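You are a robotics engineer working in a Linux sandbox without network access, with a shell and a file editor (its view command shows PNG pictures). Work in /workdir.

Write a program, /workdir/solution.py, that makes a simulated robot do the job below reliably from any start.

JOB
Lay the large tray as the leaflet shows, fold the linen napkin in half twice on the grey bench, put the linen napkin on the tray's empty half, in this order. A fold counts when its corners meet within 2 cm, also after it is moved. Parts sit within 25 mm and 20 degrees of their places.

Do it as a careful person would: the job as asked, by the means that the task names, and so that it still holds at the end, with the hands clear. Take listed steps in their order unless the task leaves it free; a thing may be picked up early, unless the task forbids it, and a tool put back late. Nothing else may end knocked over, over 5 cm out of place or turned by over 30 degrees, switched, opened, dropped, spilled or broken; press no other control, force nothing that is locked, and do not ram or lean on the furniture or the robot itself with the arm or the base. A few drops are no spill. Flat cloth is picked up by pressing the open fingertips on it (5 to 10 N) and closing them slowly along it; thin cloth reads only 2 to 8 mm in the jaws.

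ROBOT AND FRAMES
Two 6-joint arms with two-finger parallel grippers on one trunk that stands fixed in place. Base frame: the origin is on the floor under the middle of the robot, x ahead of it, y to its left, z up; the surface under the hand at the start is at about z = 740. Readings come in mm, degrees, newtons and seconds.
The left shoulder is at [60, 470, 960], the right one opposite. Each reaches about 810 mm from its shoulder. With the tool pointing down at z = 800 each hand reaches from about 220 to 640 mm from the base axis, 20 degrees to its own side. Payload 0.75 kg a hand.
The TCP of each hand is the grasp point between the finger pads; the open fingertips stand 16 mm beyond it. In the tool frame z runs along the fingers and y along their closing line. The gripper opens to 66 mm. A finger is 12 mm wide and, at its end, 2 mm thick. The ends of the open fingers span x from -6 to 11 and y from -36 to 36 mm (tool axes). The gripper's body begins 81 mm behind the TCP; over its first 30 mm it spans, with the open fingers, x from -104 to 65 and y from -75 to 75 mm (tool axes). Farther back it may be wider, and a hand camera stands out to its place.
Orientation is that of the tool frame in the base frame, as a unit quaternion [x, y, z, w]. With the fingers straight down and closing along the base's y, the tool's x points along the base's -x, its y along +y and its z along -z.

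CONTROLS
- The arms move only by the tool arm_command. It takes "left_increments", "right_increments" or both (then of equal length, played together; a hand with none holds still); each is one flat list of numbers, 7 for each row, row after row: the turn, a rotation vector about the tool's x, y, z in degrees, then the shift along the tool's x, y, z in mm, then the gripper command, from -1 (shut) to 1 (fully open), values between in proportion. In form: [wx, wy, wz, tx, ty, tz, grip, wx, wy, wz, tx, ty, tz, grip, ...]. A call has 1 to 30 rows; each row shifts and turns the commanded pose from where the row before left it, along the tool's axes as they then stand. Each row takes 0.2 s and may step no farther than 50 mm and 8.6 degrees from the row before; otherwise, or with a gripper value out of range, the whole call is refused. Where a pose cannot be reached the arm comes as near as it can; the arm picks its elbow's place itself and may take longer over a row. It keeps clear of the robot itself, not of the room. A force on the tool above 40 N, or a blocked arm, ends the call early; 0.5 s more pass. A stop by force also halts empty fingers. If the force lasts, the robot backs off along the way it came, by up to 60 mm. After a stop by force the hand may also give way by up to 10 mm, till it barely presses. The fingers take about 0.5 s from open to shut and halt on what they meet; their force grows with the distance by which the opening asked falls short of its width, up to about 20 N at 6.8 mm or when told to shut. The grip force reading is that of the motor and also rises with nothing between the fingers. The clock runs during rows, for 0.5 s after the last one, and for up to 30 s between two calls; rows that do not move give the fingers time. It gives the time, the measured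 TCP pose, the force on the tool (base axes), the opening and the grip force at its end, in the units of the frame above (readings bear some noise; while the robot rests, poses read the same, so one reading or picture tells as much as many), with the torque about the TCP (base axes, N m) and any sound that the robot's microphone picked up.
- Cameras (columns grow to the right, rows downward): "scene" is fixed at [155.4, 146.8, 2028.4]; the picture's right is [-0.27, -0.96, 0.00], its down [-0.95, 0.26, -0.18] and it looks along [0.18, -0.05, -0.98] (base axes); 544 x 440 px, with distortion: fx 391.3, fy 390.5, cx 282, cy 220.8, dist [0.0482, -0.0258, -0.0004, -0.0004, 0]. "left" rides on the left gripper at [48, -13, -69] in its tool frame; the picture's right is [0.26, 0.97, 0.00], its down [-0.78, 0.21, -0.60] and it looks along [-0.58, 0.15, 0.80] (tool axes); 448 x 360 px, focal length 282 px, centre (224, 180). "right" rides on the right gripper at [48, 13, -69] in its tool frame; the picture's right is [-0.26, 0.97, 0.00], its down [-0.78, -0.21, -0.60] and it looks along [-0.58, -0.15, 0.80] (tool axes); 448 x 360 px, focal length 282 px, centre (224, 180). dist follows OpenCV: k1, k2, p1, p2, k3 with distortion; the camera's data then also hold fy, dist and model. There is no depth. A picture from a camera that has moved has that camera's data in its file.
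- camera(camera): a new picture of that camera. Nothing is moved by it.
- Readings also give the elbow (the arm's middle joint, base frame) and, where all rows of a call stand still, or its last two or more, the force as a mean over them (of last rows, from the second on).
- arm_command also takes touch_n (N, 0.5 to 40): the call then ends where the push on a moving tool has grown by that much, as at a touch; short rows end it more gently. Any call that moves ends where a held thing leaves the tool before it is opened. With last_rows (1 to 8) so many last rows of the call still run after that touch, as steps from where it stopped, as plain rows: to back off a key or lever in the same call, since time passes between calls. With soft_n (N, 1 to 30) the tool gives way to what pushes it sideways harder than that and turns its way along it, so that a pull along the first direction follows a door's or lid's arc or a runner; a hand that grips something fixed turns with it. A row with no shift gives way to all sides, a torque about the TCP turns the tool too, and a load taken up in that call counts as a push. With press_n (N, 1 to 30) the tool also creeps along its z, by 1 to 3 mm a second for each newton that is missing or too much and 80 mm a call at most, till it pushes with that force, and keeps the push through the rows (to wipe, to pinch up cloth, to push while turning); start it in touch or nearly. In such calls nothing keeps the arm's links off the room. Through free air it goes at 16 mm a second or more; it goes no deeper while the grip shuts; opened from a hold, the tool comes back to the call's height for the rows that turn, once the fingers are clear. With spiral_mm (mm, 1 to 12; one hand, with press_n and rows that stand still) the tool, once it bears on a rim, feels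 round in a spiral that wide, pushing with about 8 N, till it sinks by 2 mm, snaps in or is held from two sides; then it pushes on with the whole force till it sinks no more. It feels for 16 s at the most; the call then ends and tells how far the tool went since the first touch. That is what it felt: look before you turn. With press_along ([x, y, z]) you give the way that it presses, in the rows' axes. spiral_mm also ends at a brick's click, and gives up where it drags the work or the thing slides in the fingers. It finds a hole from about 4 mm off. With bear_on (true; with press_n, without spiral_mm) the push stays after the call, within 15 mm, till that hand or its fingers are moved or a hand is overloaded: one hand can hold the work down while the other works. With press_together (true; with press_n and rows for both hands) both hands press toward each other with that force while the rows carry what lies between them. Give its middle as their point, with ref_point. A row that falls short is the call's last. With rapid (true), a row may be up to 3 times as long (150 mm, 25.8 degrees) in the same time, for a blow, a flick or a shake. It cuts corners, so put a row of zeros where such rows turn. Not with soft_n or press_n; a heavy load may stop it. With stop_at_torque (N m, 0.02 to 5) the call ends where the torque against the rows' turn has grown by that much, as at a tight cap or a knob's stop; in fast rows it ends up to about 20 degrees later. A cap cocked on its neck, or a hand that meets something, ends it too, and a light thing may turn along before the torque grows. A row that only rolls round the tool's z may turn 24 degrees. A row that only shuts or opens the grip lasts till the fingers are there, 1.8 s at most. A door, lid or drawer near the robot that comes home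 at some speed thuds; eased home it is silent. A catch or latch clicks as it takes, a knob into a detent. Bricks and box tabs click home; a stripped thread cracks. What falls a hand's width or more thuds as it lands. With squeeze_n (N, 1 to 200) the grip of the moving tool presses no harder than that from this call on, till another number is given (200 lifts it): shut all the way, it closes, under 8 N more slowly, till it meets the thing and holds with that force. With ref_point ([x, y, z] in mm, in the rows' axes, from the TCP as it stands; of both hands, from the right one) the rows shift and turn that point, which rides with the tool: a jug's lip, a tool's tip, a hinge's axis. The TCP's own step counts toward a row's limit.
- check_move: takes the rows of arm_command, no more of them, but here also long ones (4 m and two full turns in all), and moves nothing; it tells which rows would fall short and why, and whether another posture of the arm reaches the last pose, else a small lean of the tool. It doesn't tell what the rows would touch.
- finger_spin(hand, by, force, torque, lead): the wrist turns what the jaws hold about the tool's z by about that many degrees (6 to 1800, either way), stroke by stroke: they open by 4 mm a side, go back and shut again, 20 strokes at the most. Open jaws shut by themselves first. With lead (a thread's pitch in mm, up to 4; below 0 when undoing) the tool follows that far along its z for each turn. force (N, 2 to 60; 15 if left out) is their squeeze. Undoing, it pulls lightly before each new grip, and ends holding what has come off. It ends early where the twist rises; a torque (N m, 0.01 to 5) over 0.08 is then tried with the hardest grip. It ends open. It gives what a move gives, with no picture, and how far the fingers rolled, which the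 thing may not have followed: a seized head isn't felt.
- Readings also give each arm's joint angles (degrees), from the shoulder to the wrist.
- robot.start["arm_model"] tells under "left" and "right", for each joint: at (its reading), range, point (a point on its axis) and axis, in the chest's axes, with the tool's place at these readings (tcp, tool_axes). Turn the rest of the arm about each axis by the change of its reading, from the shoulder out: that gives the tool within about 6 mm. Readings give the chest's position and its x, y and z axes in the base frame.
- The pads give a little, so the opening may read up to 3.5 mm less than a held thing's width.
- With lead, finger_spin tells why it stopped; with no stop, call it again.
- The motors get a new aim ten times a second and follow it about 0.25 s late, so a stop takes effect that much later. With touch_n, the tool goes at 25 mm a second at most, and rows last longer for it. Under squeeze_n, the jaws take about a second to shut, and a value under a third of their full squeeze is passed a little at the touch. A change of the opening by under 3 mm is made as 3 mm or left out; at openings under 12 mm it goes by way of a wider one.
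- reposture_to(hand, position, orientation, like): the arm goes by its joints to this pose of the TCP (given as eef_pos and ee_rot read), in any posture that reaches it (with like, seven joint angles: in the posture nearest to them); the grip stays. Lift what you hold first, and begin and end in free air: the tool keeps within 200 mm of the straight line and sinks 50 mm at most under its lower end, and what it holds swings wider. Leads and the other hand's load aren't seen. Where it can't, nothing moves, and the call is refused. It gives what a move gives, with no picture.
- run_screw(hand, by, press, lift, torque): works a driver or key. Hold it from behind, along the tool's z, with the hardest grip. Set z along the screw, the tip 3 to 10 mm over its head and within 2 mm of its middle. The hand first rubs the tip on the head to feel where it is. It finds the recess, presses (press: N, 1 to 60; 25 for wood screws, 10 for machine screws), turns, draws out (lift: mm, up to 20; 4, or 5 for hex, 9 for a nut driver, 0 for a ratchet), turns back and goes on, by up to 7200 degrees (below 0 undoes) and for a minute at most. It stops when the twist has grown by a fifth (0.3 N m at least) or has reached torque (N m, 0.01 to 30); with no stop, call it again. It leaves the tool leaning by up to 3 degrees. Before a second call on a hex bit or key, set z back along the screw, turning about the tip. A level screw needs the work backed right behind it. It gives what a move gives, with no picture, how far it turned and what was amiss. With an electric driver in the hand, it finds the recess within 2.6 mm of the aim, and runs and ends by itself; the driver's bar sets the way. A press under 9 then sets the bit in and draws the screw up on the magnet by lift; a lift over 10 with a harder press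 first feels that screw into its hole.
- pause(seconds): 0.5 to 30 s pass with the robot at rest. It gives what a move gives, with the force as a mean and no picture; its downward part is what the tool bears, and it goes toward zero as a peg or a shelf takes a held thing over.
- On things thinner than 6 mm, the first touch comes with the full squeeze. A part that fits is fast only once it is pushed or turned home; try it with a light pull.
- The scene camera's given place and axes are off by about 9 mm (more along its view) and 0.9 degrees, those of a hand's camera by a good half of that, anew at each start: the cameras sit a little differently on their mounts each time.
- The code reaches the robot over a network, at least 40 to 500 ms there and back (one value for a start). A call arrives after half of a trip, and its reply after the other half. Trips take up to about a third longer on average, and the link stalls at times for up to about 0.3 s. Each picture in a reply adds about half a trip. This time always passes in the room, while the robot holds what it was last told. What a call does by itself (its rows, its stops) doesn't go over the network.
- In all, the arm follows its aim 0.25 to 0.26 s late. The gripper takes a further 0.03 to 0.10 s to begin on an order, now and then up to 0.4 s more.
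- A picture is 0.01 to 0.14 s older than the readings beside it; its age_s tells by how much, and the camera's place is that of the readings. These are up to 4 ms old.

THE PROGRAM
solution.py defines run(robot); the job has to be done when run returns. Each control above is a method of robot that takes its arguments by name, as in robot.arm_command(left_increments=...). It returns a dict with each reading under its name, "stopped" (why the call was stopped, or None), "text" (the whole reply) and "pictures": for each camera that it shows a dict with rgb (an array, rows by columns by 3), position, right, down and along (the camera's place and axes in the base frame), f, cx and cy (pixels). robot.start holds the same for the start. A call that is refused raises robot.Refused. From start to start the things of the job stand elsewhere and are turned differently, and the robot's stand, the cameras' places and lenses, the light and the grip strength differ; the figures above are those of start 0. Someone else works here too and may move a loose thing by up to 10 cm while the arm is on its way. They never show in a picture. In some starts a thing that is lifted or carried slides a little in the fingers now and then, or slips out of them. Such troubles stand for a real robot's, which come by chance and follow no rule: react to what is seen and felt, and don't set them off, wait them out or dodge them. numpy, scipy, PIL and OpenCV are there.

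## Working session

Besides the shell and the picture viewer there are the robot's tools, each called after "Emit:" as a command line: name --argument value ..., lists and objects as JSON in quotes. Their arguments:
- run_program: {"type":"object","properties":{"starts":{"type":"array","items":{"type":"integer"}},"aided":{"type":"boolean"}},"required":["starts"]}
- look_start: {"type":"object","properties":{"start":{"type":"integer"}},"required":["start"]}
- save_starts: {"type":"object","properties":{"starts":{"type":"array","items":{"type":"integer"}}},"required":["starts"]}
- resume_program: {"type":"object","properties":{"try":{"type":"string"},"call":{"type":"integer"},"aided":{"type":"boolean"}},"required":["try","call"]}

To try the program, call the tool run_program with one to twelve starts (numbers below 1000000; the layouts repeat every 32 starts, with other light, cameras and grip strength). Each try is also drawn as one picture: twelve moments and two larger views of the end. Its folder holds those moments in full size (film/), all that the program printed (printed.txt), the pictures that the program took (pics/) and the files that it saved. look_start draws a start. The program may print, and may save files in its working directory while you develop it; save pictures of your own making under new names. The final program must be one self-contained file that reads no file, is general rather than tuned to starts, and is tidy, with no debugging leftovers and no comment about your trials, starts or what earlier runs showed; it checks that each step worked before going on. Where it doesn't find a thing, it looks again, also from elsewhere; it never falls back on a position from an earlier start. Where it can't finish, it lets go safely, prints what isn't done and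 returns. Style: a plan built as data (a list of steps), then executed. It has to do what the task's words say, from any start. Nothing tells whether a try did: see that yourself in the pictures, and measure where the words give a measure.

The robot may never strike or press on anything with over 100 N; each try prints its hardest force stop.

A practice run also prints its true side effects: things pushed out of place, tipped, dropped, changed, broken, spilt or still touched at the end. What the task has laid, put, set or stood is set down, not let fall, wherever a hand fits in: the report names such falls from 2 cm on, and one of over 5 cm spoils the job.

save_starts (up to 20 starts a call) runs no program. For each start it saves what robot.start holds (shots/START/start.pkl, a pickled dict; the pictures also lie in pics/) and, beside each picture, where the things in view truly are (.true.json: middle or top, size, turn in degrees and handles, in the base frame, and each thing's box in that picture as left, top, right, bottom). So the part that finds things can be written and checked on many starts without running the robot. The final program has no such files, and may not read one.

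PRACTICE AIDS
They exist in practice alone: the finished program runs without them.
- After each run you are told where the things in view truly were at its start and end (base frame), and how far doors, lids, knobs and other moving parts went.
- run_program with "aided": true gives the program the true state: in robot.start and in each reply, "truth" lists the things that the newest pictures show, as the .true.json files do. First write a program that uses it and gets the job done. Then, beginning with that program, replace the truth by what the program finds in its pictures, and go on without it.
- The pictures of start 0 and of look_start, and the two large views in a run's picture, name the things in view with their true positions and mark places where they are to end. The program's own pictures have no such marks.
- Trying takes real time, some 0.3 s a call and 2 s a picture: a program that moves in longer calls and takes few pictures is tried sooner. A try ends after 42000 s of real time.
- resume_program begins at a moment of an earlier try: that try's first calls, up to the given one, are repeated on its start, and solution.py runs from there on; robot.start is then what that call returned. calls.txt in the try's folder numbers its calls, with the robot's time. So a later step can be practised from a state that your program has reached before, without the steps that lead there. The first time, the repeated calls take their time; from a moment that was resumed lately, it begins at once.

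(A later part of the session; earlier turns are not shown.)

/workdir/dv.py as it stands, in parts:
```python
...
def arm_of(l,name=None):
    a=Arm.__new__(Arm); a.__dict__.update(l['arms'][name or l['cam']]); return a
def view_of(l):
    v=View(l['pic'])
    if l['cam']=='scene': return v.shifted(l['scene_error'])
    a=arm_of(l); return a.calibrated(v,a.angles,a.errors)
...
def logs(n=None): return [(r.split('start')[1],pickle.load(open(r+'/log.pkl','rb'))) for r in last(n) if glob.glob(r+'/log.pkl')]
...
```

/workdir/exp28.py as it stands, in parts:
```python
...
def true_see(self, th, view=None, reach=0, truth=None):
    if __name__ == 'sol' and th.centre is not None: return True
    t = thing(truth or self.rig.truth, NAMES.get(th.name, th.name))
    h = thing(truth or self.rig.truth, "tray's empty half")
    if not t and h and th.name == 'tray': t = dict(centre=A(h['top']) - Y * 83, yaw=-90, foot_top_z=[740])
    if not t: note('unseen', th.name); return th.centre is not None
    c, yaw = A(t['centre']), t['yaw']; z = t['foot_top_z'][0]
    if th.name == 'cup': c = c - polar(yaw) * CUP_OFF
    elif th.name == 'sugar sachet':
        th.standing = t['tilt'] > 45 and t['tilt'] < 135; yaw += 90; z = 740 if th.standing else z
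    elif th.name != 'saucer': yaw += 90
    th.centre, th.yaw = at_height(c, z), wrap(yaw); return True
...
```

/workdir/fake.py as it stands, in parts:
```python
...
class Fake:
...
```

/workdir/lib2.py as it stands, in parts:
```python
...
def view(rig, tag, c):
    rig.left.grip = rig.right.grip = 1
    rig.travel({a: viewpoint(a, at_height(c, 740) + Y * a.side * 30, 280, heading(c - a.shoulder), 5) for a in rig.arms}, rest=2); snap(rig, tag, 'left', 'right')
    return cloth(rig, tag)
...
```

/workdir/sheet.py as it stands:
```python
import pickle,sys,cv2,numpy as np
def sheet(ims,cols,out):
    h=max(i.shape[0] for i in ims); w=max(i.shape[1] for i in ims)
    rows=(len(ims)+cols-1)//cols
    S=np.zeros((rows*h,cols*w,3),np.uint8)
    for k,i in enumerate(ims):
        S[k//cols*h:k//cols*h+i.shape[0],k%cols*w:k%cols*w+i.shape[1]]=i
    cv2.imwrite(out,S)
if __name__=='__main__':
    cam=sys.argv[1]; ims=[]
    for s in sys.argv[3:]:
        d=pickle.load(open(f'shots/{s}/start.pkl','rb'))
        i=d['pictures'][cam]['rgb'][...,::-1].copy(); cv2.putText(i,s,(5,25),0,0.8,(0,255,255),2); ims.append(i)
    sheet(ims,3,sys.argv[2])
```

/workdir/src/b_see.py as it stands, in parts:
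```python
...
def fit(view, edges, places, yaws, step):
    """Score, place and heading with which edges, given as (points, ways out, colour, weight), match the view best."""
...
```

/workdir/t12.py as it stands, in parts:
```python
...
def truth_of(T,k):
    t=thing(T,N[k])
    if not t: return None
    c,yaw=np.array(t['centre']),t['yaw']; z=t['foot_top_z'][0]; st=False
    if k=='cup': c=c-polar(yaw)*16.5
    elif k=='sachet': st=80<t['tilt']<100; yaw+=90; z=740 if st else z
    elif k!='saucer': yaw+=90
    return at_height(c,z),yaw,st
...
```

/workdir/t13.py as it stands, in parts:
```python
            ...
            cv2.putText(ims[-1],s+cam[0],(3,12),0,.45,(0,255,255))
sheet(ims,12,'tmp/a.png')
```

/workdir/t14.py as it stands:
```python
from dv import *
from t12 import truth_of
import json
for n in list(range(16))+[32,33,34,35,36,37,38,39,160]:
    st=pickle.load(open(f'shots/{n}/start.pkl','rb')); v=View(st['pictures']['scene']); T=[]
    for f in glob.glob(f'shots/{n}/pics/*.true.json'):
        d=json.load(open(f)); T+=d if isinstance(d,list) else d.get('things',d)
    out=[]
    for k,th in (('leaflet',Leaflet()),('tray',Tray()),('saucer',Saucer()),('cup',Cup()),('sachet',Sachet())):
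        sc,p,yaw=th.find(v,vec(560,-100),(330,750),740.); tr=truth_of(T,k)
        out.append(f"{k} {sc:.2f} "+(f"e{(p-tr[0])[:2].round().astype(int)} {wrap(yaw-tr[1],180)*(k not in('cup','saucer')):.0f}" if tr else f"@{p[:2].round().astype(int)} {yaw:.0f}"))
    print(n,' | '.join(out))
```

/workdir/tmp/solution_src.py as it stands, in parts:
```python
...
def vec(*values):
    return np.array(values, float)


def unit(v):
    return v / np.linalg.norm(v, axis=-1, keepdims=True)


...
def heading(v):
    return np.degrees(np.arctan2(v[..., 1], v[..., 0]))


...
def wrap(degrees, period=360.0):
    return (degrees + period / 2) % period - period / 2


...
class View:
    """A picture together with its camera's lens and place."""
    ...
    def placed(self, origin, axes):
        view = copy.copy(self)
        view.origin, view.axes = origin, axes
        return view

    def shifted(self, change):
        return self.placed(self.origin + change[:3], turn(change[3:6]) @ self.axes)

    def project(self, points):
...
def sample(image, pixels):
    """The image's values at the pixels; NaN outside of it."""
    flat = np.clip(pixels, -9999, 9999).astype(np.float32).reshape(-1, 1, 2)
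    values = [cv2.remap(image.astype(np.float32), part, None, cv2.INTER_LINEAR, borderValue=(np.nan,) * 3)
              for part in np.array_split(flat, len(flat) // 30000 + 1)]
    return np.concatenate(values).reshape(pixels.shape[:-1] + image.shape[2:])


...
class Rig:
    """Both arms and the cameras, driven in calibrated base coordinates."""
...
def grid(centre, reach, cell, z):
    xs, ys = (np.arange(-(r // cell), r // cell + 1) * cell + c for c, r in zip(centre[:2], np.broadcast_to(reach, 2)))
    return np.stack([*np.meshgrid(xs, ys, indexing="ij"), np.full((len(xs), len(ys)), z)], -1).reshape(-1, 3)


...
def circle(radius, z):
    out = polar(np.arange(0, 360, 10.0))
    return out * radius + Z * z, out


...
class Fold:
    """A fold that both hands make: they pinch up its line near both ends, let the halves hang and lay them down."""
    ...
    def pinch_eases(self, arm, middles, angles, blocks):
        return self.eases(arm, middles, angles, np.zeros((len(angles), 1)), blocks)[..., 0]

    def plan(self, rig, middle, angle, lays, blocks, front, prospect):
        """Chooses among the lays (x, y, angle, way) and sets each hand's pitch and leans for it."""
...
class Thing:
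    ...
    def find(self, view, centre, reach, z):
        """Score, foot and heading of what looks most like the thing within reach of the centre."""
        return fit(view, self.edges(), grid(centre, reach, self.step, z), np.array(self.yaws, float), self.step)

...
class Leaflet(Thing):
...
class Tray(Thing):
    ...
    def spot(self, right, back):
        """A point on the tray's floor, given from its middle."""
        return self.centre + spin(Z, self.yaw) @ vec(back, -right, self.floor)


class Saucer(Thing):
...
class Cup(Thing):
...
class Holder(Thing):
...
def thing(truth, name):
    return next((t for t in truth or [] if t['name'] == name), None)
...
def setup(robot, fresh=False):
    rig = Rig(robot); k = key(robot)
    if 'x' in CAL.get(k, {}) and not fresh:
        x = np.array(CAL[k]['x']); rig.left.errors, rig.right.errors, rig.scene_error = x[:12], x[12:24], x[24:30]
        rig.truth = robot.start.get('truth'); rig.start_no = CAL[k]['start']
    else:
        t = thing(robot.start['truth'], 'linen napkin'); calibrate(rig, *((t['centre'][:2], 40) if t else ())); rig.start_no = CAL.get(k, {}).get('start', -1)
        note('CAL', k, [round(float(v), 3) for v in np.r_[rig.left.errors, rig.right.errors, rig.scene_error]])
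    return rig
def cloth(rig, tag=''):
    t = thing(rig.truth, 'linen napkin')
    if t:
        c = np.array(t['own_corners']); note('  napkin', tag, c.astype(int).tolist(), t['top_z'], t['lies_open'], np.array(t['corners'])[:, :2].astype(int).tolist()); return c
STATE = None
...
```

```bash
cd /workdir && cat > an16.py <<'E'
from dv import *
ims=[]
for s,L in logs('027'):
    for tag in ('end1','end2','end3'):
        l=[l for l in L if l['tag']==tag and l['cam']=='right']
        if not l: ims.append(np.zeros((321,321,3),np.uint8)); continue
        l=l[0]; t=thing(l['truth'],'linen napkin'); v=view_of(l); R=160 if tag=='end1' else 110; c=R/160
        g=grid(t['centre'],R+.01,c,742.+8*(tag=='end3')).reshape(321,321,3)[::-1,::-1]
        im=np.nan_to_num(sample(v.rgb,v.project(g)))[...,::-1].astype(np.uint8).copy()
        for k,p in enumerate(np.array(t['own_corners'])): cv2.circle(im,(int(160-(p[1]-t['centre'][1])/c),int(160-(p[0]-t['centre'][0])/c)),2,[(0,0,255),(0,200,0),(255,0,0),(255,0,255)][k],-1)
        cv2.putText(im,f'{s} {tag}',(3,12),0,.45,(0,255,255)); ims.append(im)
sheet(ims,6,'tmp/a.png')
E
python3 an16.py; grep -h RESULT runs/027_start*/notes.txt | tr '\n' ';'
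```

```text
RESULT1 [6 7] width 118 length [280 280] 0.46;RESULT2 157 0.27;RESULT3 158 [-9 37  9] 0.28;RESULT1 [8 4] width 122 length [281 280] 0.47;RESULT2 8 0.21;RESULT3 18 [-14  -3   4] 0.2;RESULT1 [2 5] width 124 length [280 280] 0.46;RESULT2 20 0.2;RESULT3 31 [-14   2   5] 0.19;RESULT1 [6 6] width 120 length [280 280] 0.45;RESULT2 27 0.19;RESULT3 18 [-3  4  5] 0.18;RESULT1 [11  9] width 118 length [280 280] 0.46;RESULT2 265 0.44;RESULT3 265 [ -6 386  -5] 0.44;RESULT1 [13  5] width 118 length [280 280] 0.46;RESULT2 41 0.22;RESULT3 43 [ 3 -5  6] 0.21;RESULT1 [3 4] width 122 length [280 279] 0.46;RESULT2 11 0.21;RESULT3 11 [-30  -7   4] 0.18;RESULT1 [4 3] width 129 length [280 280] 0.48;RESULT2 23 0.21;RESULT3 34 [ -3 -18   5] 0.2;RESULT1 [4 2] width 123 length [280 280] 0.47;RESULT2 12 0.22;RESULT3 19 [-14  -6   4] 0.2;RESULT1 [5 6] width 121 length [280 280] 0.46;RESULT2 27 0.21;RESULT3 26 [-15  -6   4] 0.19;RESULT1 [2 3] width 120 length [280 280] 0.46;RESULT2 13 0.2;RESULT3 12 [-7 -3  4] 0.19;
```

View /workdir/tmp/a.png

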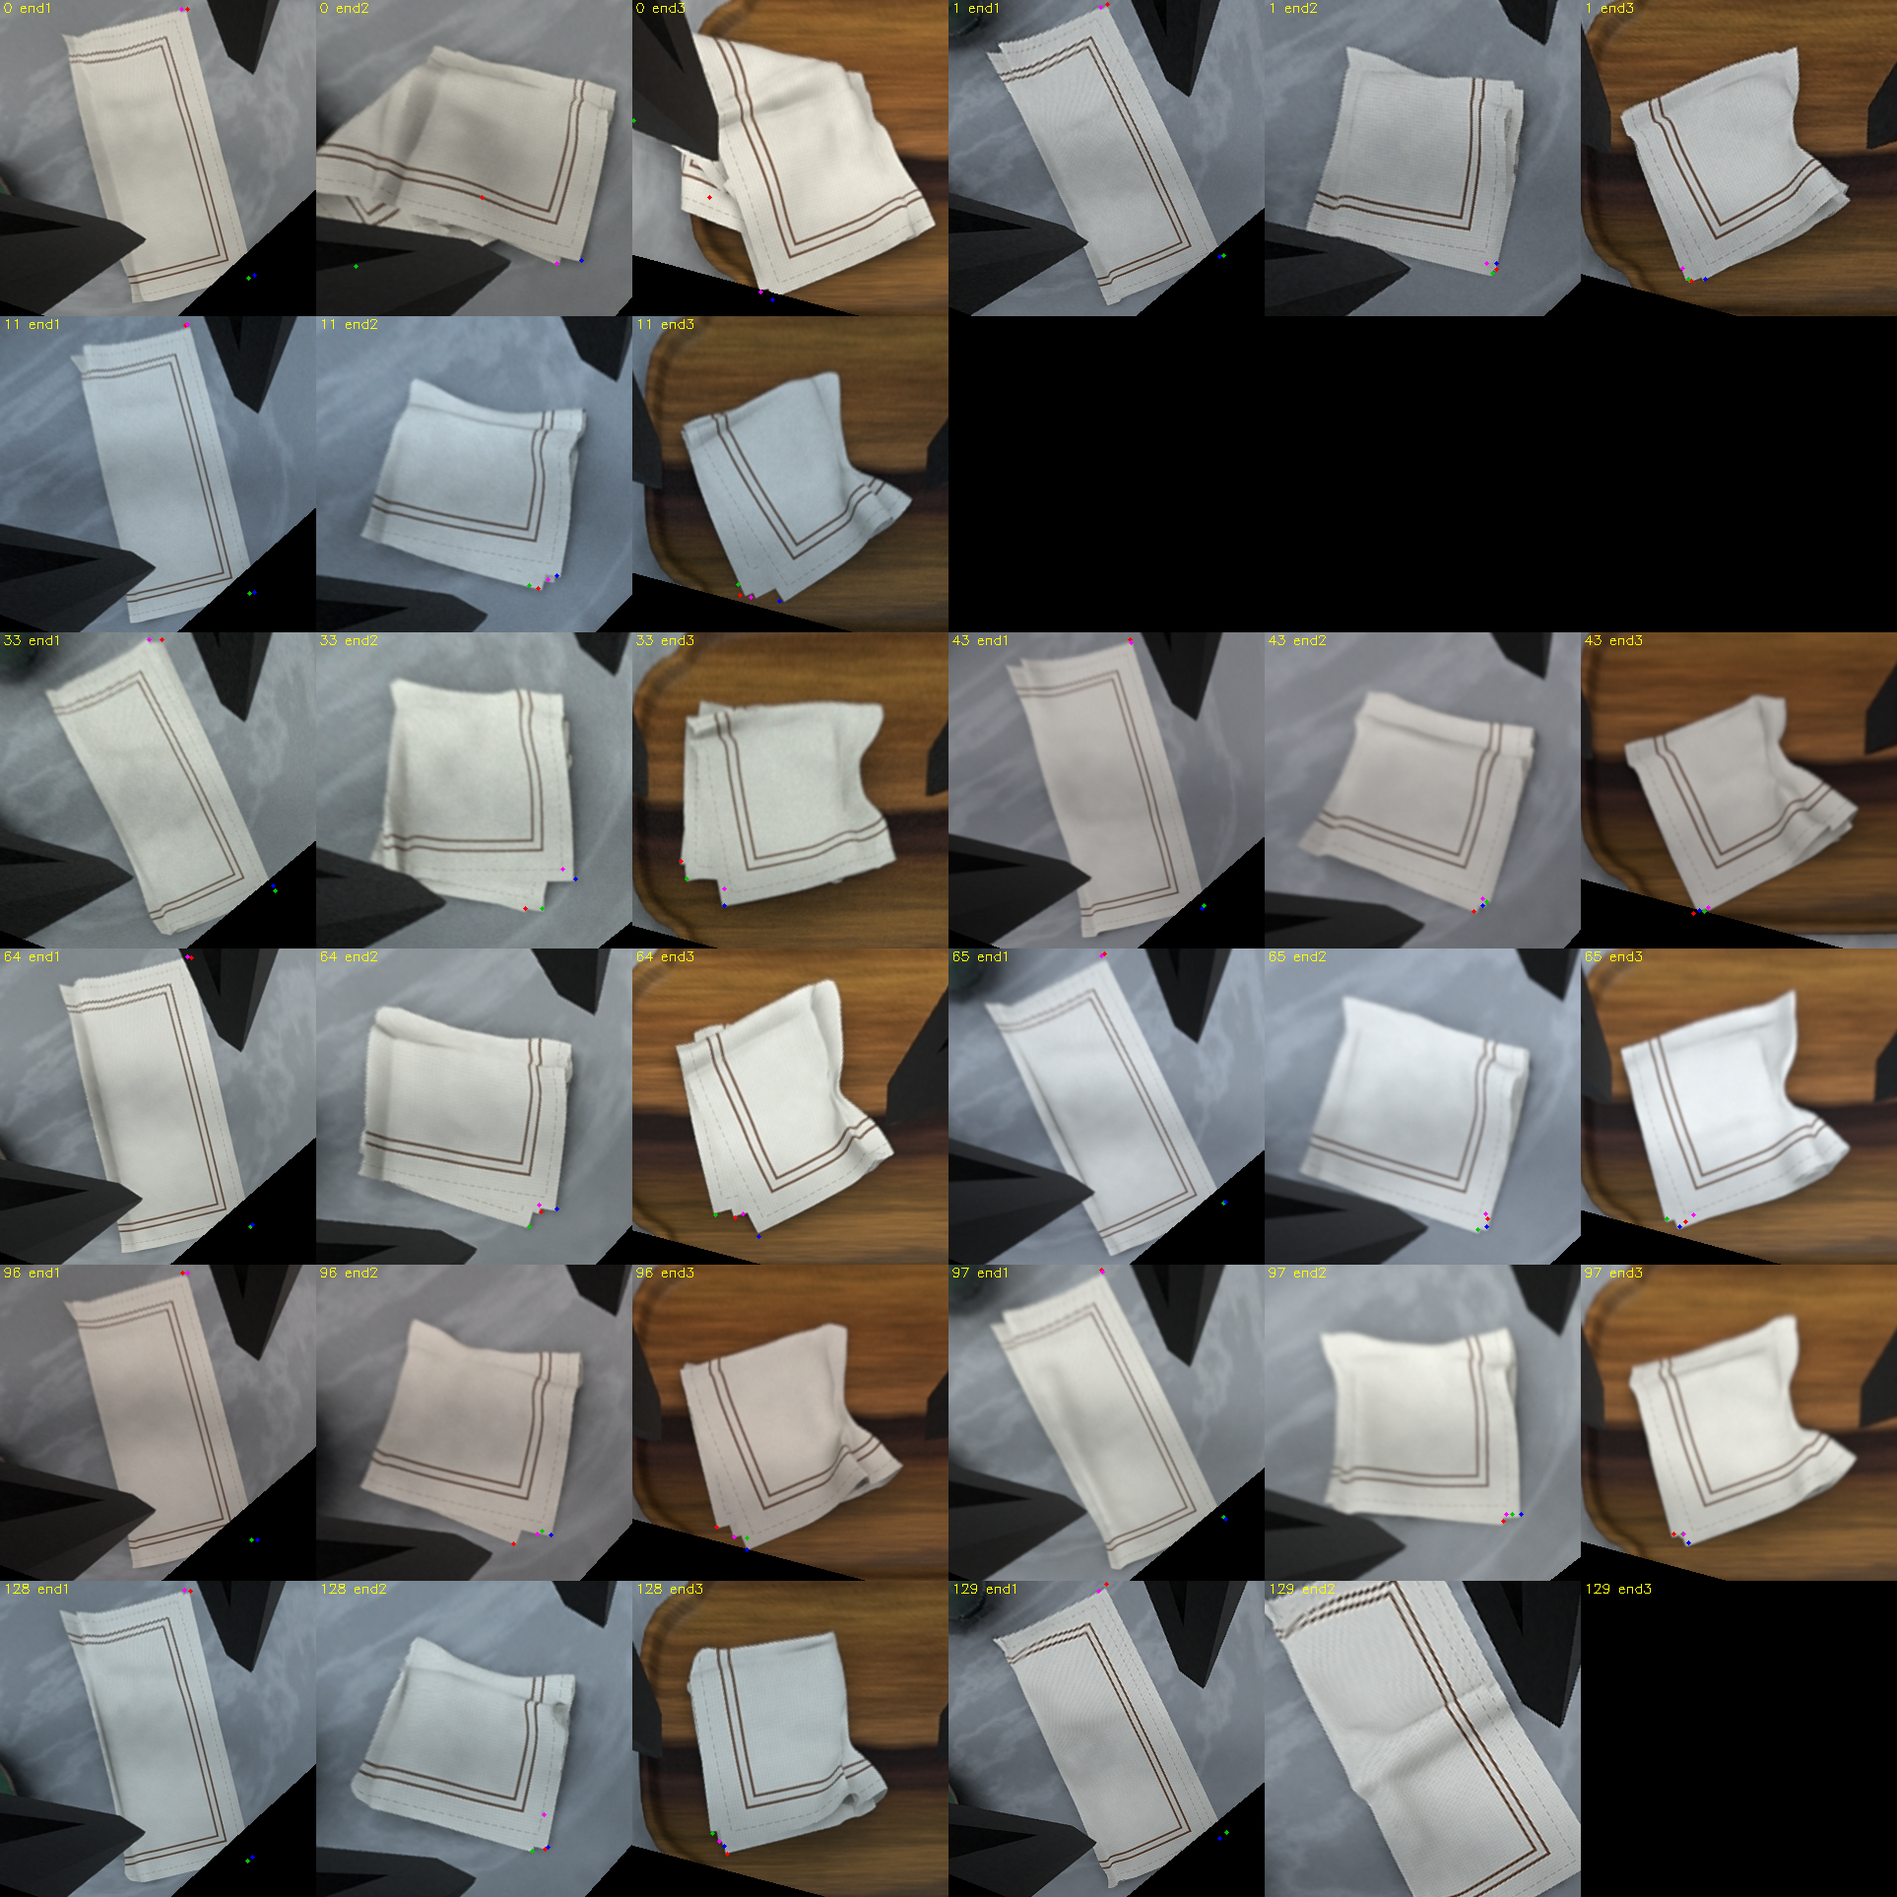

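```bash
cd /workdir
cat > an17.py <<'E'
from dv import *
ims=[]
for cam in ('left','right'):
  for side in (-1,1):
    acc=[]
    for s,L in logs('028'):
        ls=[l for l in L if l['cam']==cam and l['tag'].startswith(('locate','final')) or l['cam']==cam and l['tag']=='']
        one=[]
        for l in ls[:8]:
            v=view_of(l); p,m=v.tool; w=arm_of(l).width
            if w<64: continue
            xs,zs=np.meshgrid(np.arange(-30,30,.125),np.arange(30,-30,-.125)); pts=p+np.stack([xs,0*xs+side*33,zs],-1)@m.T
            one.append(np.clip(sample(v.rgb.mean(2),v.project(pts)),30,110))
        acc.append(np.nanmax(one,0))
    im=np.nan_to_num((np.nanmean(acc,0)-30)*3).astype(np.uint8); im=cv2.cvtColor(im,cv2.COLOR_GRAY2BGR)
    for k in range(0,480,80): cv2.line(im,(k,0),(k,480),(0,160,255),1); cv2.line(im,(0,k),(480,k),(0,160,255),1)
    cv2.putText(im,f'{cam} {side}',(3,12),0,.45,(0,0,255)); ims.append(im)
sheet(ims,4,'tmp/a.png')
E
python3 an17.py 2>&1 | grep -v -i warn; grep -hE "^plan|REL pinch|REL asym|variant" runs/027_start{1,64,96,97}/notes.txt | cut -c1-150
```

```text
  acc.append(np.nanmax(one,0))
variant 36 46 85 4 13
plan [405. 100. 740.] 25.0 -1.0 [ -4. -30. -20.] [ 12. -30. -10.] ease 5.49 5.49
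REL pinch l level 0.1 -0.2 shift 1.2 -0.4 z -0.6 F 13 w 1.5 None
REL pinch r level -0.1 -0.2 shift 0.3 0.1 z 0.2 F 16 w 1.7 None
REL asym1 -10 0
plan [425.  40. 740.] 75.0 1.0 [32. 30. 20.] [32. 30. 30.] ease 4.44 19.09
REL pinch l level -0.1 0.2 shift 1.0 2.8 z 1.8 F 18 w 2.2 None
REL pinch r level -0.0 0.2 shift 2.0 1.1 z 2.2 F 18 w 2.0 None
REL asym2 -2 -1
plan carry 90.0 24.0 0.0 12.86
REL pinch r level -4.8 -5.2 shift 1.5 -0.4 z 2.7 F 11 w 5.0 None
variant 36 52 85 4 9
plan [405. 120. 740.] 15.0 -1.0 [ -4. -30. -20.] [ 12. -30.  10.] ease 7.58 7.58
REL pinch l level 0.1 0.4 shift 0.4 -0.0 z -1.0 F 19 w 4.0 None
REL pinch r level 0.2 0.2 shift 2.7 2.2 z 0.1 F 13 w 1.5 None
REL asym1 -4 -1
plan [380.  60. 740.] 75.0 1.0 [32. 30. 30.] [32. 30. 30.] ease 7.58 18.62
REL pinch l level 0.0 -0.1 shift 2.2 0.8 z 1.4 F 19 w 1.8 None
REL pinch r level -0.1 -0.0 shift 0.2 0.2 z 1.5 F 18 w 2.0 None
REL asym2 4 14
plan carry 90.0 16.0 8.0 9.8
REL pinch r level -4.8 -5.3 shift -0.4 -0.3 z 1.4 F 5 w 2.0 None
variant 44 52 115 1 9
plan [405. 120. 740.] 15.0 -1.0 [ -4. -30. -20.] [ 12. -30.  10.] ease 7.58 7.58
REL pinch l level 0.1 0.1 shift 0.9 0.8 z -0.8 F 13 w 1.4 None
REL pinch r level -0.0 0.3 shift 0.2 2.5 z 1.2 F 16 w 1.8 None
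REL asym1 4 -1
plan [395.  80. 740.] 75.0 1.0 [32. 30. 30.] [32. 30. 30.] ease 7.58 17.45
REL pinch l level -0.1 -0.4 shift 1.2 1.0 z 1.7 F 20 w 2.9 None
REL pinch r level 0.2 -0.3 shift 1.4 1.3 z 2.6 F 19 w 1.8 None
REL asym2 7 0
plan carry 90.0 32.0 0.0 13.15
REL pinch r level -5.2 -4.9 shift -1.5 2.8 z 3.7 F 10 w 2.2 None
variant 40 52 115 4 13
plan [405. 100. 740.] 25.0 -1.0 [ -4. -30. -20.] [ 12. -30. -10.] ease 5.42 5.42
REL pinch l level 0.1 -0.0 shift 0.2 -1.8 z -1.7 F 9 w 1.6 None
REL pinch r level -0.0 -0.0 shift 1.1 0.7 z -0.3 F 15 w 1.6 None
REL asym1 0 -1
plan [440. -20. 740.] 90.0 1.0 [32. 30. 20.] [32. 30. 20.] ease 4.24 17.34
REL pinch l level 0.0 0.0 shift 0.6 0.0 z 0.4 F 17 w 2.2 None
REL pinch r level -0.1 -0.2 shift -0.1 -0.4 z 1.7 F 17 w 1.8 None
REL asym2 -2 -3
plan carry 90.0 16.0 8.0 9.8
REL pinch r level -4.9 -5.7 shift 1.6 1.2 z 1.2 F 7 w 2.0 None
```

View /workdir/tmp/a.png

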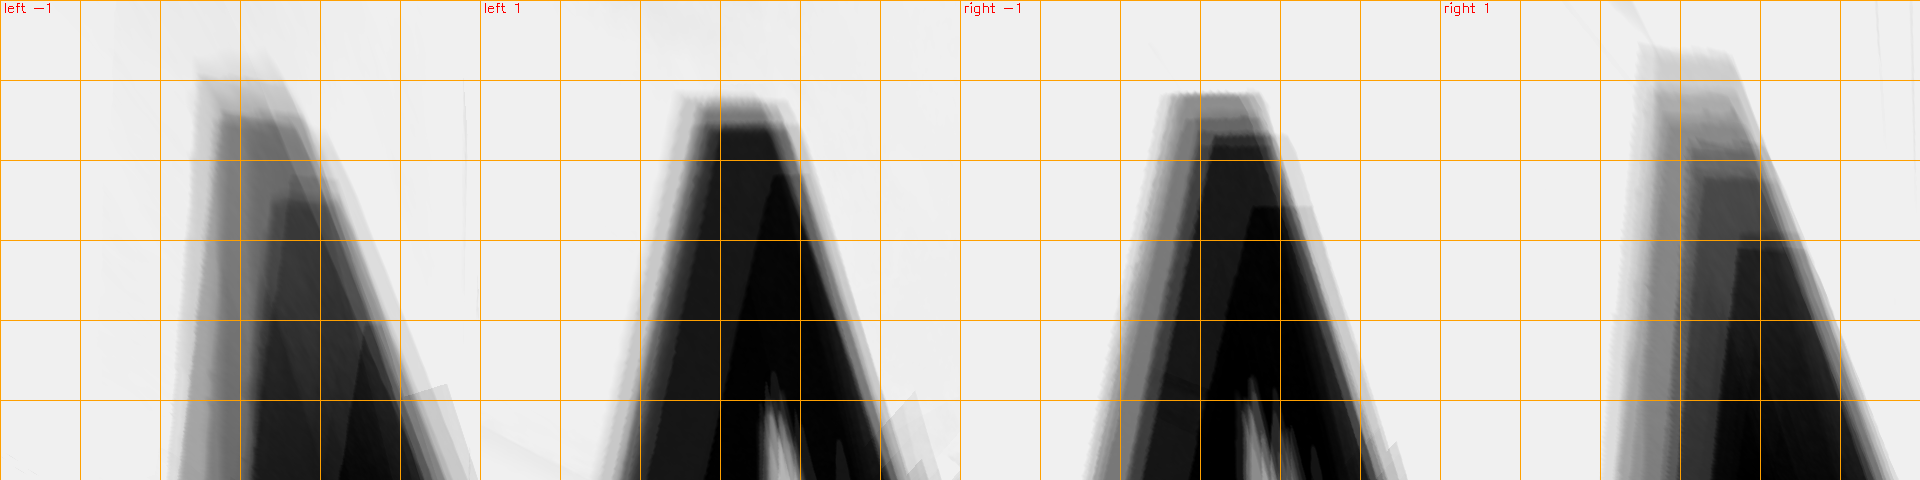

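```bash
cd /workdir && cat t10.py | head -30; cat t11.py; cat dry.py fake.py
```

```text
from dv import *
import fake
exec(open('exp.py').read().split('@dev')[0].replace("__name__ == 'sol'","False"),globals()) if 0 else None
A=np.array
src=open('exp.py').read().split('_snap = snap')[0]; exec(src)
def table_for(n):
    f=fake.Fake(n,globals()); rig=Rig(f); rig.truth=f.start['truth']; T=Table(rig)
    for th in T.things: true_see(T,th)
    T.front=T.tray.centre[0]-190
    return T
if __name__=='__main__':
    T=table_for(int(sys.argv[1])); r=T.rig.right
    T.saucer.centre=T.tray.spot(88,33); T.cup.centre=T.saucer.centre+Z*4; T.cup.yaw=180
    th=T.sachet; B=T.blocks(th); (taken,_),(laid,_)=th.holds(),th.holds(True)
    end, roll, pitch, lean = combos((0, 180), (0, 180), (5, 15, 25, 35), (25, 35))
    tk=in_frame(taken,th.centre,th.yaw); pt=in_frame(laid,T.tray.spot(84,-81),A(90.))
    for i in range(len(end)):
        if lean[i]==25 and end[i]==0: print('take',roll[i],pitch[i],r.slack(tk[0][i],tk[1][i]),clearance(tk[0][i],tk[1][i],B),r.joints(tk[0][i,2],tk[1][i,2]))
    for i in range(len(end)):
        if pitch[i]==5: print('put',end[i],roll[i],lean[i],r.slack(pt[0][i],pt[1][i]),clearance(pt[0][i],pt[1][i],B,58),r.joints(pt[0][i,2],pt[1][i,2]),[round(b.distance(hull(pt[0][i,2],pt[1][i,2],58)).min()) for b in [PLATFORM]+B])
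from t10 import *
import time
for n in map(int,sys.argv[1:]):
    T=table_for(n); t0=time.time(); out=[]
    for th,goal,yaw in ((T.saucer,T.tray.spot(88,33),0),(T.cup,T.tray.spot(88,33)+Z*4,180),(T.sachet,T.tray.spot(84,-81),90)):
        for k in range(3):
            try: tr=plan_transfer(T,th,goal,yaw)
            except Trouble as e: out.append('FAIL '+th.name); break
            out.append(f"{th.name[:4]} {tr.arm.name[0]} {tr.goal[:2].astype(int)} e{tr.ease:.0f} p{np.degrees(np.arccos(-tr.taking[2][1][2,2])):.0f} t{wrap(tr.yaw-th.yaw):.0f}")
            th.centre,th.yaw,th.standing=tr.goal,tr.yaw,False
            if gap(tr.goal,goal)<1: break
    print(n,f'{time.time()-t0:.1f}s',' | '.join(out))
import sys,os
from fake import *
for n in sys.argv[1:]:
    G={'__name__':'sol'}; exec(compile(open('solution.py').read(),'solution.py','exec'),G)
    f=Fake(int(n),G); os.chdir('tmp'); G['run'](f); os.chdir('..')
    print(n,'t',round(f.t),'calls',f.calls,' | '.join(x[:300] for x in G['NOTES'] if x.startswith(('pitch','Trace','plan','solo'))))
"""Offline dry run of solution.py's motion with a kinematic stand-in (pictures and truth stay those of the start)."""
import pickle,sys,numpy as np,json,glob
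from scipy.spatial.transform import Rotation as R
import os
def truth(n):
    T={}
    for f in sorted(glob.glob('/workdir/shots/*/**/*.true.json',recursive=True)):
        if int(f.split('/')[3])%32==n%32:
            j=json.load(open(f))
            for t in (j if isinstance(j,list) else j['things']): T.setdefault(t['name'],t)
    return T
class Fake:
    class Refused(Exception): pass
    def __init__(s,n,G):
        s.start=pickle.load(open(f'shots/{n}/start.pkl','rb')); s.start['truth']=list(truth(n).values()); s.G=G; s.t=0; s.calls=0; s.told=set(); s.thick=1.6
        s.arms={k:G['Arm'](k,s.start) for k in ('left','right')}; s.p={k:a.reading for k,a in s.arms.items()}; s.grip={k:1 for k in s.arms}
    def reply(s):
        r=dict(stopped=None,time_s=s.t,text='')
        for k,a in s.arms.items():
            q=a.joints(*s.p[k]); r.update({k+'_eef_pos':s.p[k][0],k+'_ee_rot':R.from_matrix(s.p[k][1]).as_quat(),k+'_joint angles':np.insert(q,2,0),k+'_width':max(s.thick,(s.grip[k]+1)*33),k+'_contact_force':[0,0,0],k+'_finger_force':0})
        return r
    def arm_command(s,**kw):
        s.calls+=1
        if 'squeeze_n' in kw: s.thick=49 if kw['squeeze_n']<20 else 1.6
        for k,a in s.arms.items():
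            rows=np.reshape(kw.get(k+'_increments',[]),(-1,7))
            for r in rows:
                assert np.linalg.norm(r[:3])<=8.6 and np.linalg.norm(r[3:6])<=50,r
                p,m=s.p[k]; q0=a.joints(p,m); s.p[k]=p+m@r[3:6],m@R.from_rotvec(np.radians(r[:3])).as_matrix(); s.grip[k]=r[6]
                sl=a.slack(*s.p[k]); dq=np.abs(a.joints(*s.p[k])-q0).max()
                if (sl<-1 or dq>40) and s.calls not in s.told: s.told.add(s.calls); print('call',s.calls,k,'slack %.1f dq %.0f'%(sl,dq),np.round(s.p[k][0]))
        s.t+=0.5+0.2*max(len(kw.get(k+'_increments',[]))//7 for k in s.arms)
        return s.reply()
    def camera(s,camera): return dict(pictures={camera:s.start['pictures'][camera]},truth=s.start['truth'])
```

```bash
cd /workdir && cat > t15.py <<'E'
from dv import *
import fake
from t12 import truth_of
A=np.array
def world(n):
    f=fake.Fake(n,globals()); rig=Rig(f); T=f.start['truth']; v=View(f.start['pictures']['scene'])
    tray=Tray(); h=thing(T,"tray's empty half"); b=thing(T,'grey bench')['top']; tray.centre=A([b[0]-170,b[1]-265,740.])
    hold=Holder(); hold.centre,hold.yaw,_=truth_of(T,'sachet'); leaf=Leaflet(); tr=truth_of(T,'leaflet')
    if tr: leaf.centre,leaf.yaw=tr[:2]
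    else: _,leaf.centre,leaf.yaw=leaf.find(v,vec(760,-300),(100,400),740.)
    s=Saucer(); s.centre=tray.spot(88,33); c=Cup(); c.centre=s.centre+Z*7; c.yaw=180
    return rig,tray,[b for t in (tray,hold,leaf,s,c) for b in t.blocks()],A(thing(T,'linen napkin')['own_corners'])
def lays(xs, ys, kinds): return A([(x, y, *k) for x in xs for y in ys for k in kinds], float)
if __name__=='__main__':
  for n in range(16):
    rig,tray,blocks,c=world(n); front=tray.centre[0]-190; ang=90+wrap(heading(c[0]-c[1])-90,90); out=[]
    f1,f2=Fold(124,40,60,7),Fold(48,54,100,13)
    first=[f1.pinch_eases(a,c.mean(0)[None],vec(ang),blocks).max() for a in rig.arms]
    for name,kinds in (('now',[(a,-1) for a in (5,15,25,35)]),('mirror',[(a,-1) for a in (145,155,165,175)]),('back',[(a,1) for a in (5,15,25,35)])):
        def second(middles, angles, aheads):
            e = [f2.pinch_eases(a, middles, wrap(angles,180) + 90, blocks).max(1) for a in rig.arms]; return np.minimum(*e), np.zeros(len(angles))
        del NOTES[:]
        try: f1.plan(rig,vec(400,0,740),90,lays(range(340,481,20),range(-160,261,20),kinds),blocks,front,second)
        except Trouble: pass
        out.append(name+' '+(NOTES[-1][5:].replace('.0','').replace('. ',' ').replace('740','').replace('  ',' ') if NOTES else ''))
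    print(n,c.mean(0)[:2].astype(int),round(ang),tray.centre[:2].astype(int),np.round(first),*['\n    '+o for o in out])
E
python3 t15.py
```

```text
0 [400 -50] 92 [ 390 -415] [28. 32.] 
    now [400 120 .] 15 -1 [ 0 -30 -20.] [ 12 -30 10.] ease 8.94 11.8 
    mirror [ 400 -120 .] 165 -1 [ 12 -30 10.] [ 0 -30 -20.] ease 8.95 108 
    back [380 80 .] 15 1 [ 12 30 -10.] [ 8 30 30.] ease 9 9.99
1 [450 -50] 92 [ 440 -415] [24. 27.] 
    now [400 120 .] 15 -1 [ 0 -30 -20.] [ 12 -30 10.] ease 8.98 11.74 
    mirror [ 400 -120 .] 165 -1 [ 12 -30 10.] [ 0 -30 -20.] ease 8.94 108 
    back [420 40 .] 15 1 [ -4 30 -20.] [12 30 30.] ease 9 10.35
2 [450  50] 92 [ 440 -315] [30. 20.] 
    now [400 120 .] 15 -1 [ 0 -30 -20.] [ 12 -30 10.] ease 8.93 11.8 
    mirror [420 -20 .] 155 -1 [ 12 -30 -30.] [ 12 -30 -30.] ease -2 108 
    back [420 40 .] 15 1 [ -4 30 -20.] [12 30 30.] ease 9 10.41
3 [343 234] 90 [ 390 -165] [23. 11.] 
    now [380 180 .] 5 -1 [ 12 -30 -10.] [ 4 -10 30.] ease 4.49 108 
    mirror [440 100 .] 145 -1 [ 12 -30 -30.] [ 12 -30 -30.] ease -2 6.82 
    back [380 100 .] 15 1 [ 4 30 0.] [ 8 30 30.] ease 3.96 5.36
4 [ 481 -106] 92 [ 440 -465] [15. 27.] 
    now [400 120 .] 15 -1 [ 0 -30 -20.] [ 12 -30 10.] ease 8.97 11.75 
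    mirror [ 400 -120 .] 165 -1 [ 12 -30 10.] [ 0 -30 -20.] ease 8.96 11.76 
    back [420 40 .] 15 1 [ -4 30 -20.] [12 30 30.] ease 9 10.36
5 [400   0] 92 [ 390 -365] [31. 28.] 
    now [400 120 .] 15 -1 [ 0 -30 -20.] [ 12 -30 10.] ease 8.89 11.75 
    mirror [ 380 -100 .] 165 -1 [ -4 -30 30.] [ 0 -30 -20.] ease 9 108 
    back [380 80 .] 15 1 [ 12 30 -10.] [ 8 30 30.] ease 9 9.94
6 [ 450 -100] 92 [ 440 -465] [19. 30.] 
    now [400 120 .] 15 -1 [ 0 -30 -20.] [ 12 -30 10.] ease 8.89 11.75 
    mirror [ 400 -120 .] 165 -1 [ 12 -30 10.] [ 0 -30 -20.] ease 8.87 11.75 
    back [420 40 .] 15 1 [ -4 30 -20.] [12 30 30.] ease 9 10.36
7 [ 450 -150] 92 [ 440 -515] [15. 33.] 
    now [400 120 .] 15 -1 [ 0 -30 -20.] [ 12 -30 10.] ease 8.99 11.76 
    mirror [ 400 -120 .] 165 -1 [ 12 -30 10.] [ 0 -30 -20.] ease 8.98 11.77 
    back [420 40 .] 15 1 [ -4 30 -20.] [12 30 30.] ease 9 10.37
8 [450 -50] 92 [ 440 -415] [24. 27.] 
    now [400 120 .] 15 -1 [ 0 -30 -20.] [ 12 -30 10.] ease 8.92 11.77 
    mirror [ 400 -120 .] 165 -1 [ 12 -30 10.] [ 0 -30 -20.] ease 8.99 108 
    back [420 40 .] 15 1 [ -4 30 -20.] [12 30 30.] ease 9 10.39
9 [442  42] 95 [ 440 -315] [32. 21.] 
    now [400 120 .] 15 -1 [ 0 -30 -20.] [ 12 -30 10.] ease 8.98 11.77 
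    mirror [420 -20 .] 155 -1 [ 12 -30 -30.] [ 12 -30 -30.] ease -2 108 
    back [420 40 .] 15 1 [ -4 30 -20.] [12 30 30.] ease 9 10.38
10 [381 -53] 87 [ 390 -415] [28. 34.] 
    now [400 120 .] 15 -1 [ 0 -30 -20.] [ 12 -30 10.] ease 9 11.75 
    mirror [ 400 -120 .] 165 -1 [ 12 -30 10.] [ 0 -30 -20.] ease 8.96 108 
    back [380 80 .] 15 1 [ 12 30 -10.] [ 8 30 30.] ease 9 9.94
11 [386  16] 93 [ 390 -365] [32. 27.] 
    now [400 120 .] 15 -1 [ 0 -30 -20.] [ 12 -30 10.] ease 9 11.74 
    mirror [ 380 -100 .] 165 -1 [ -4 -30 30.] [ 0 -30 -20.] ease 9 108 
    back [380 80 .] 15 1 [ 12 30 -10.] [ 8 30 30.] ease 9 9.92
12 [489 -82] 100 [ 440 -465] [20. 23.] 
    now [400 120 .] 15 -1 [ 0 -30 -20.] [ 12 -30 10.] ease 8.99 11.73 
    mirror [ 400 -120 .] 165 -1 [ 12 -30 10.] [ 0 -30 -20.] ease 8.88 11.78 
    back [420 40 .] 15 1 [ -4 30 -20.] [12 30 30.] ease 9 10.34
13 [466 -80] 94 [ 440 -465] [20. 27.] 
    now [400 120 .] 15 -1 [ 0 -30 -20.] [ 12 -30 10.] ease 8.96 11.75 
    mirror [ 400 -120 .] 165 -1 [ 12 -30 10.] [ 0 -30 -20.] ease 9 11.71 
    back [420 40 .] 15 1 [ -4 30 -20.] [12 30 30.] ease 9 10.36
14 [375 -52] 86 [ 390 -415] [28. 34.] 
    now [400 120 .] 15 -1 [ 0 -30 -20.] [ 12 -30 10.] ease 8.89 11.76 
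    mirror [ 400 -120 .] 165 -1 [ 12 -30 10.] [ 0 -30 -20.] ease 8.9 108 
    back [380 80 .] 15 1 [ 12 30 -10.] [ 8 30 30.] ease 9 9.94
15 [450  50] 92 [ 440 -315] [30. 20.] 
    now [400 120 .] 15 -1 [ 0 -30 -20.] [ 12 -30 10.] ease 8.98 11.81 
    mirror [420 -20 .] 155 -1 [ 12 -30 -30.] [ 12 -30 -30.] ease -2 108 
    back [420 40 .] 15 1 [ -4 30 -20.] [12 30 30.] ease 9 10.42
```

```bash
cd /workdir
cat > an18.py <<'E'
from dv import *
def trace(view, image, points, tangents, reach):
    pixels = view.project(points)
    ahead = unit(view.project(points + tangents) - pixels + 1e-9)
    normals = np.stack([-ahead[:, 1], ahead[:, 0]], 1)
    offsets = np.arange(-reach - 1, reach + 1.01, 0.25)
    profile = sample(image, pixels[:, None] + offsets[:, None] * normals[:, None])
    fall = np.nan_to_num((profile[:, :-8] - profile[:, 8:]) / np.nanmax(np.nan_to_num(profile), 1)[:, None].clip(1))
    peak = fall.argmax(1)
    return pixels + offsets[4:-4][peak, None] * normals, normals, (fall.max(1) > 0.06) & (peak > 0) & (peak < fall.shape[1] - 1)
def model(m):
    c=A([(m[0],m[1],-2),(m[2],33,m[3]),(m[4],33,m[5]),(m[6],33,-2)]); t=np.linspace(.2,.8,6)[:,None]
    p=(c[:-1,None]*(1-t)+c[1:,None]*t).reshape(-1,3); d=np.repeat(unit(np.diff(c,axis=0)),6,0)
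    return np.r_[p,p*vec(1,-1,1)],np.r_[d,-d*vec(1,-1,1)]
A=np.array
cams=[]
for run in ('028','027'):
  for s,L in logs(run):
    if run=='027' and s in('0','1','11'): continue
    for cam in ('left','right'):
        ls=[l for l in L if l['cam']==cam and arm_of(l).width>65 and not l['tag'].startswith('hover')][:6]
        if not ls: continue
        v=view_of(ls[0]); p,m=v.tool; v=v.placed(m.T@(v.origin-p),m.T@v.axes)
        cams.append((s+cam[0],v,np.max([cv2.GaussianBlur(l['pic']['rgb'].mean(2),(0,0),.7) for l in ls],0),len(ls)))
x=np.r_[-7.,34,-4.5,16,6,16,12.5,np.zeros(3*len(cams))]
for reach in (12,6,3):
    P,T=model(x[:7]); E=[trace(v.shifted(np.r_[x[7+3*k:10+3*k],0,0,0]),im,P,T*SIGN,reach) for SIGN in [float(sys.argv[1])] for k,(n,v,im,_) in enumerate(cams)]
    def res(x):
        P,_=model(x[:7]); return [((v.placed(v.origin+x[7+3*k:10+3*k],v.axes).project(P)-e)*nn).sum(1)[g] for k,((n,v,im,_),(e,nn,g)) in enumerate(zip(cams,E))]
    x=least_squares(lambda x:np.concatenate([*res(x),x[7:]/3]),x,loss='soft_l1',f_scale=.5).x
    print(x[:7].round(2).tolist(),np.mean([e[2].mean() for e in E]))
for k,(r,c) in enumerate(zip(res(x),cams)): print(c[0],c[3],len(r),f'{np.sqrt(np.mean(r**2)):.2f}',x[7+3*k:10+3*k],end=' | ')
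print(); print(x[7:].reshape(-1,3).std(0))
E
python3 an18.py 1 | head -3; python3 an18.py -1
```

```text
[-7.89, 34.3, -2.57, 16.32, 7.95, 16.93, 14.15] 0.9131944444444444
[-7.88, 34.26, -2.26, 16.52, 8.03, 16.52, 14.19] 0.94375
[-7.91, 34.28, -2.26, 16.52, 8.05, 16.45, 14.09] 0.9395833333333334
[-12.46, 34.94, -6.8, 20.92, 8.25, 14.31, 11.52] 0.11805555555555554
[-12.47, 35.46, -6.32, 22.45, 10.78, 8.53, 10.41] 0.14027777777777778
[-8.25, 33.16, -6.44, 22.67, 10.62, 7.77, 10.12] 0.12013888888888888
0l 3 0 nan [ 0. -0.  0.] | 0r 6 7 0.14 [-1.4 -2.4 -2.1] | 1l 2 8 1.31 [ 0.2 -1.8 -0. ] | 1r 6 7 0.78 [2.5 1.1 1. ] | 2l 6 5 0.51 [-5.6 -2.3 13.1] | 2r 6 3 0.81 [-5.6  0.4  0.1] | 3l 2 7 0.84 [-5.4 -2.7  0.4] | 3r 6 3 1.18 [ 0.3  0.6 -0. ] | 4l 6 3 1.38 [-1.1 -0.1 -0.4] | 4r 6 4 0.79 [ 0.4  2.7 -0.6] | 5l 2 7 1.53 [ 0.5 -2.6 -0.2] | 5r 6 8 1.91 [-1.1  0.1  1. ] | 6l 5 10 1.59 [-2.5  0.7  0. ] | 6r 6 7 0.69 [ 1.1  1.1 -0.1] | 7l 6 1 0.07 [ 1.3 -1.6  1.9] | 7r 6 4 1.75 [ 0.2  0.3 -0. ] | 8l 6 0 nan [ 0. -0. -0.] | 8r 6 6 0.85 [-1.5 -1.9  0. ] | 9l 2 1 0.03 [-0.8  1.2  0. ] | 9r 6 8 0.33 [-0.7  2.6 -0.5] | 11l 2 0 nan [-0. -0. -0.] | 11r 6 9 0.58 [-2.5 -0.3 -8. ] | 15l 6 5 1.41 [ 2.8  1.5 -0. ] | 15r 6 3 0.84 [ 2.3 -1.2 -2.4] | 33l 2 11 1.19 [ 5.  -1.8 -5.2] | 33r 3 10 1.53 [1.8 2.2 0.7] | 43l 2 5 1.08 [ 2.1 -1.6 -1.6] | 43r 3 1 0.04 [ 0.6  4.9 -0. ] | 64l 2 2 0.07 [ 5.  -0.7  1.8] | 64r 3 0 nan [ 0. -0. -0.] | 65l 2 6 0.73 [0.  1.9 4.1] | 65r 3 7 1.60 [ 1.2  4.1 -0.6] | 96l 2 0 nan [-0. -0. -0.] | 96r 3 0 nan [ 0. -0. -0.] | 97l 2 1 0.00 [ 0.1 -0.1 -0. ] | 97r 3 6 1.82 [-1.1  4.1  0.8] | 128l 2 0 nan [-0.  0. -0.] | 128r 3 0 nan [0. 0. 0.] | 129l 2 6 1.65 [-2.2  0.7  0.1] | 129r 3 2 0.10 [ 0.2 -1.   0. ] | 
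[2.2 1.8 2.8]
numpy/_core/fromnumeric.py:3860: RuntimeWarning: Mean of empty slice.
  return _methods._mean(a, axis=axis, dtype=dtype,
numpy/_core/_methods.py:144: RuntimeWarning: invalid value encountered in scalar divide
  ret = ret.dtype.type(ret / rcount)
```

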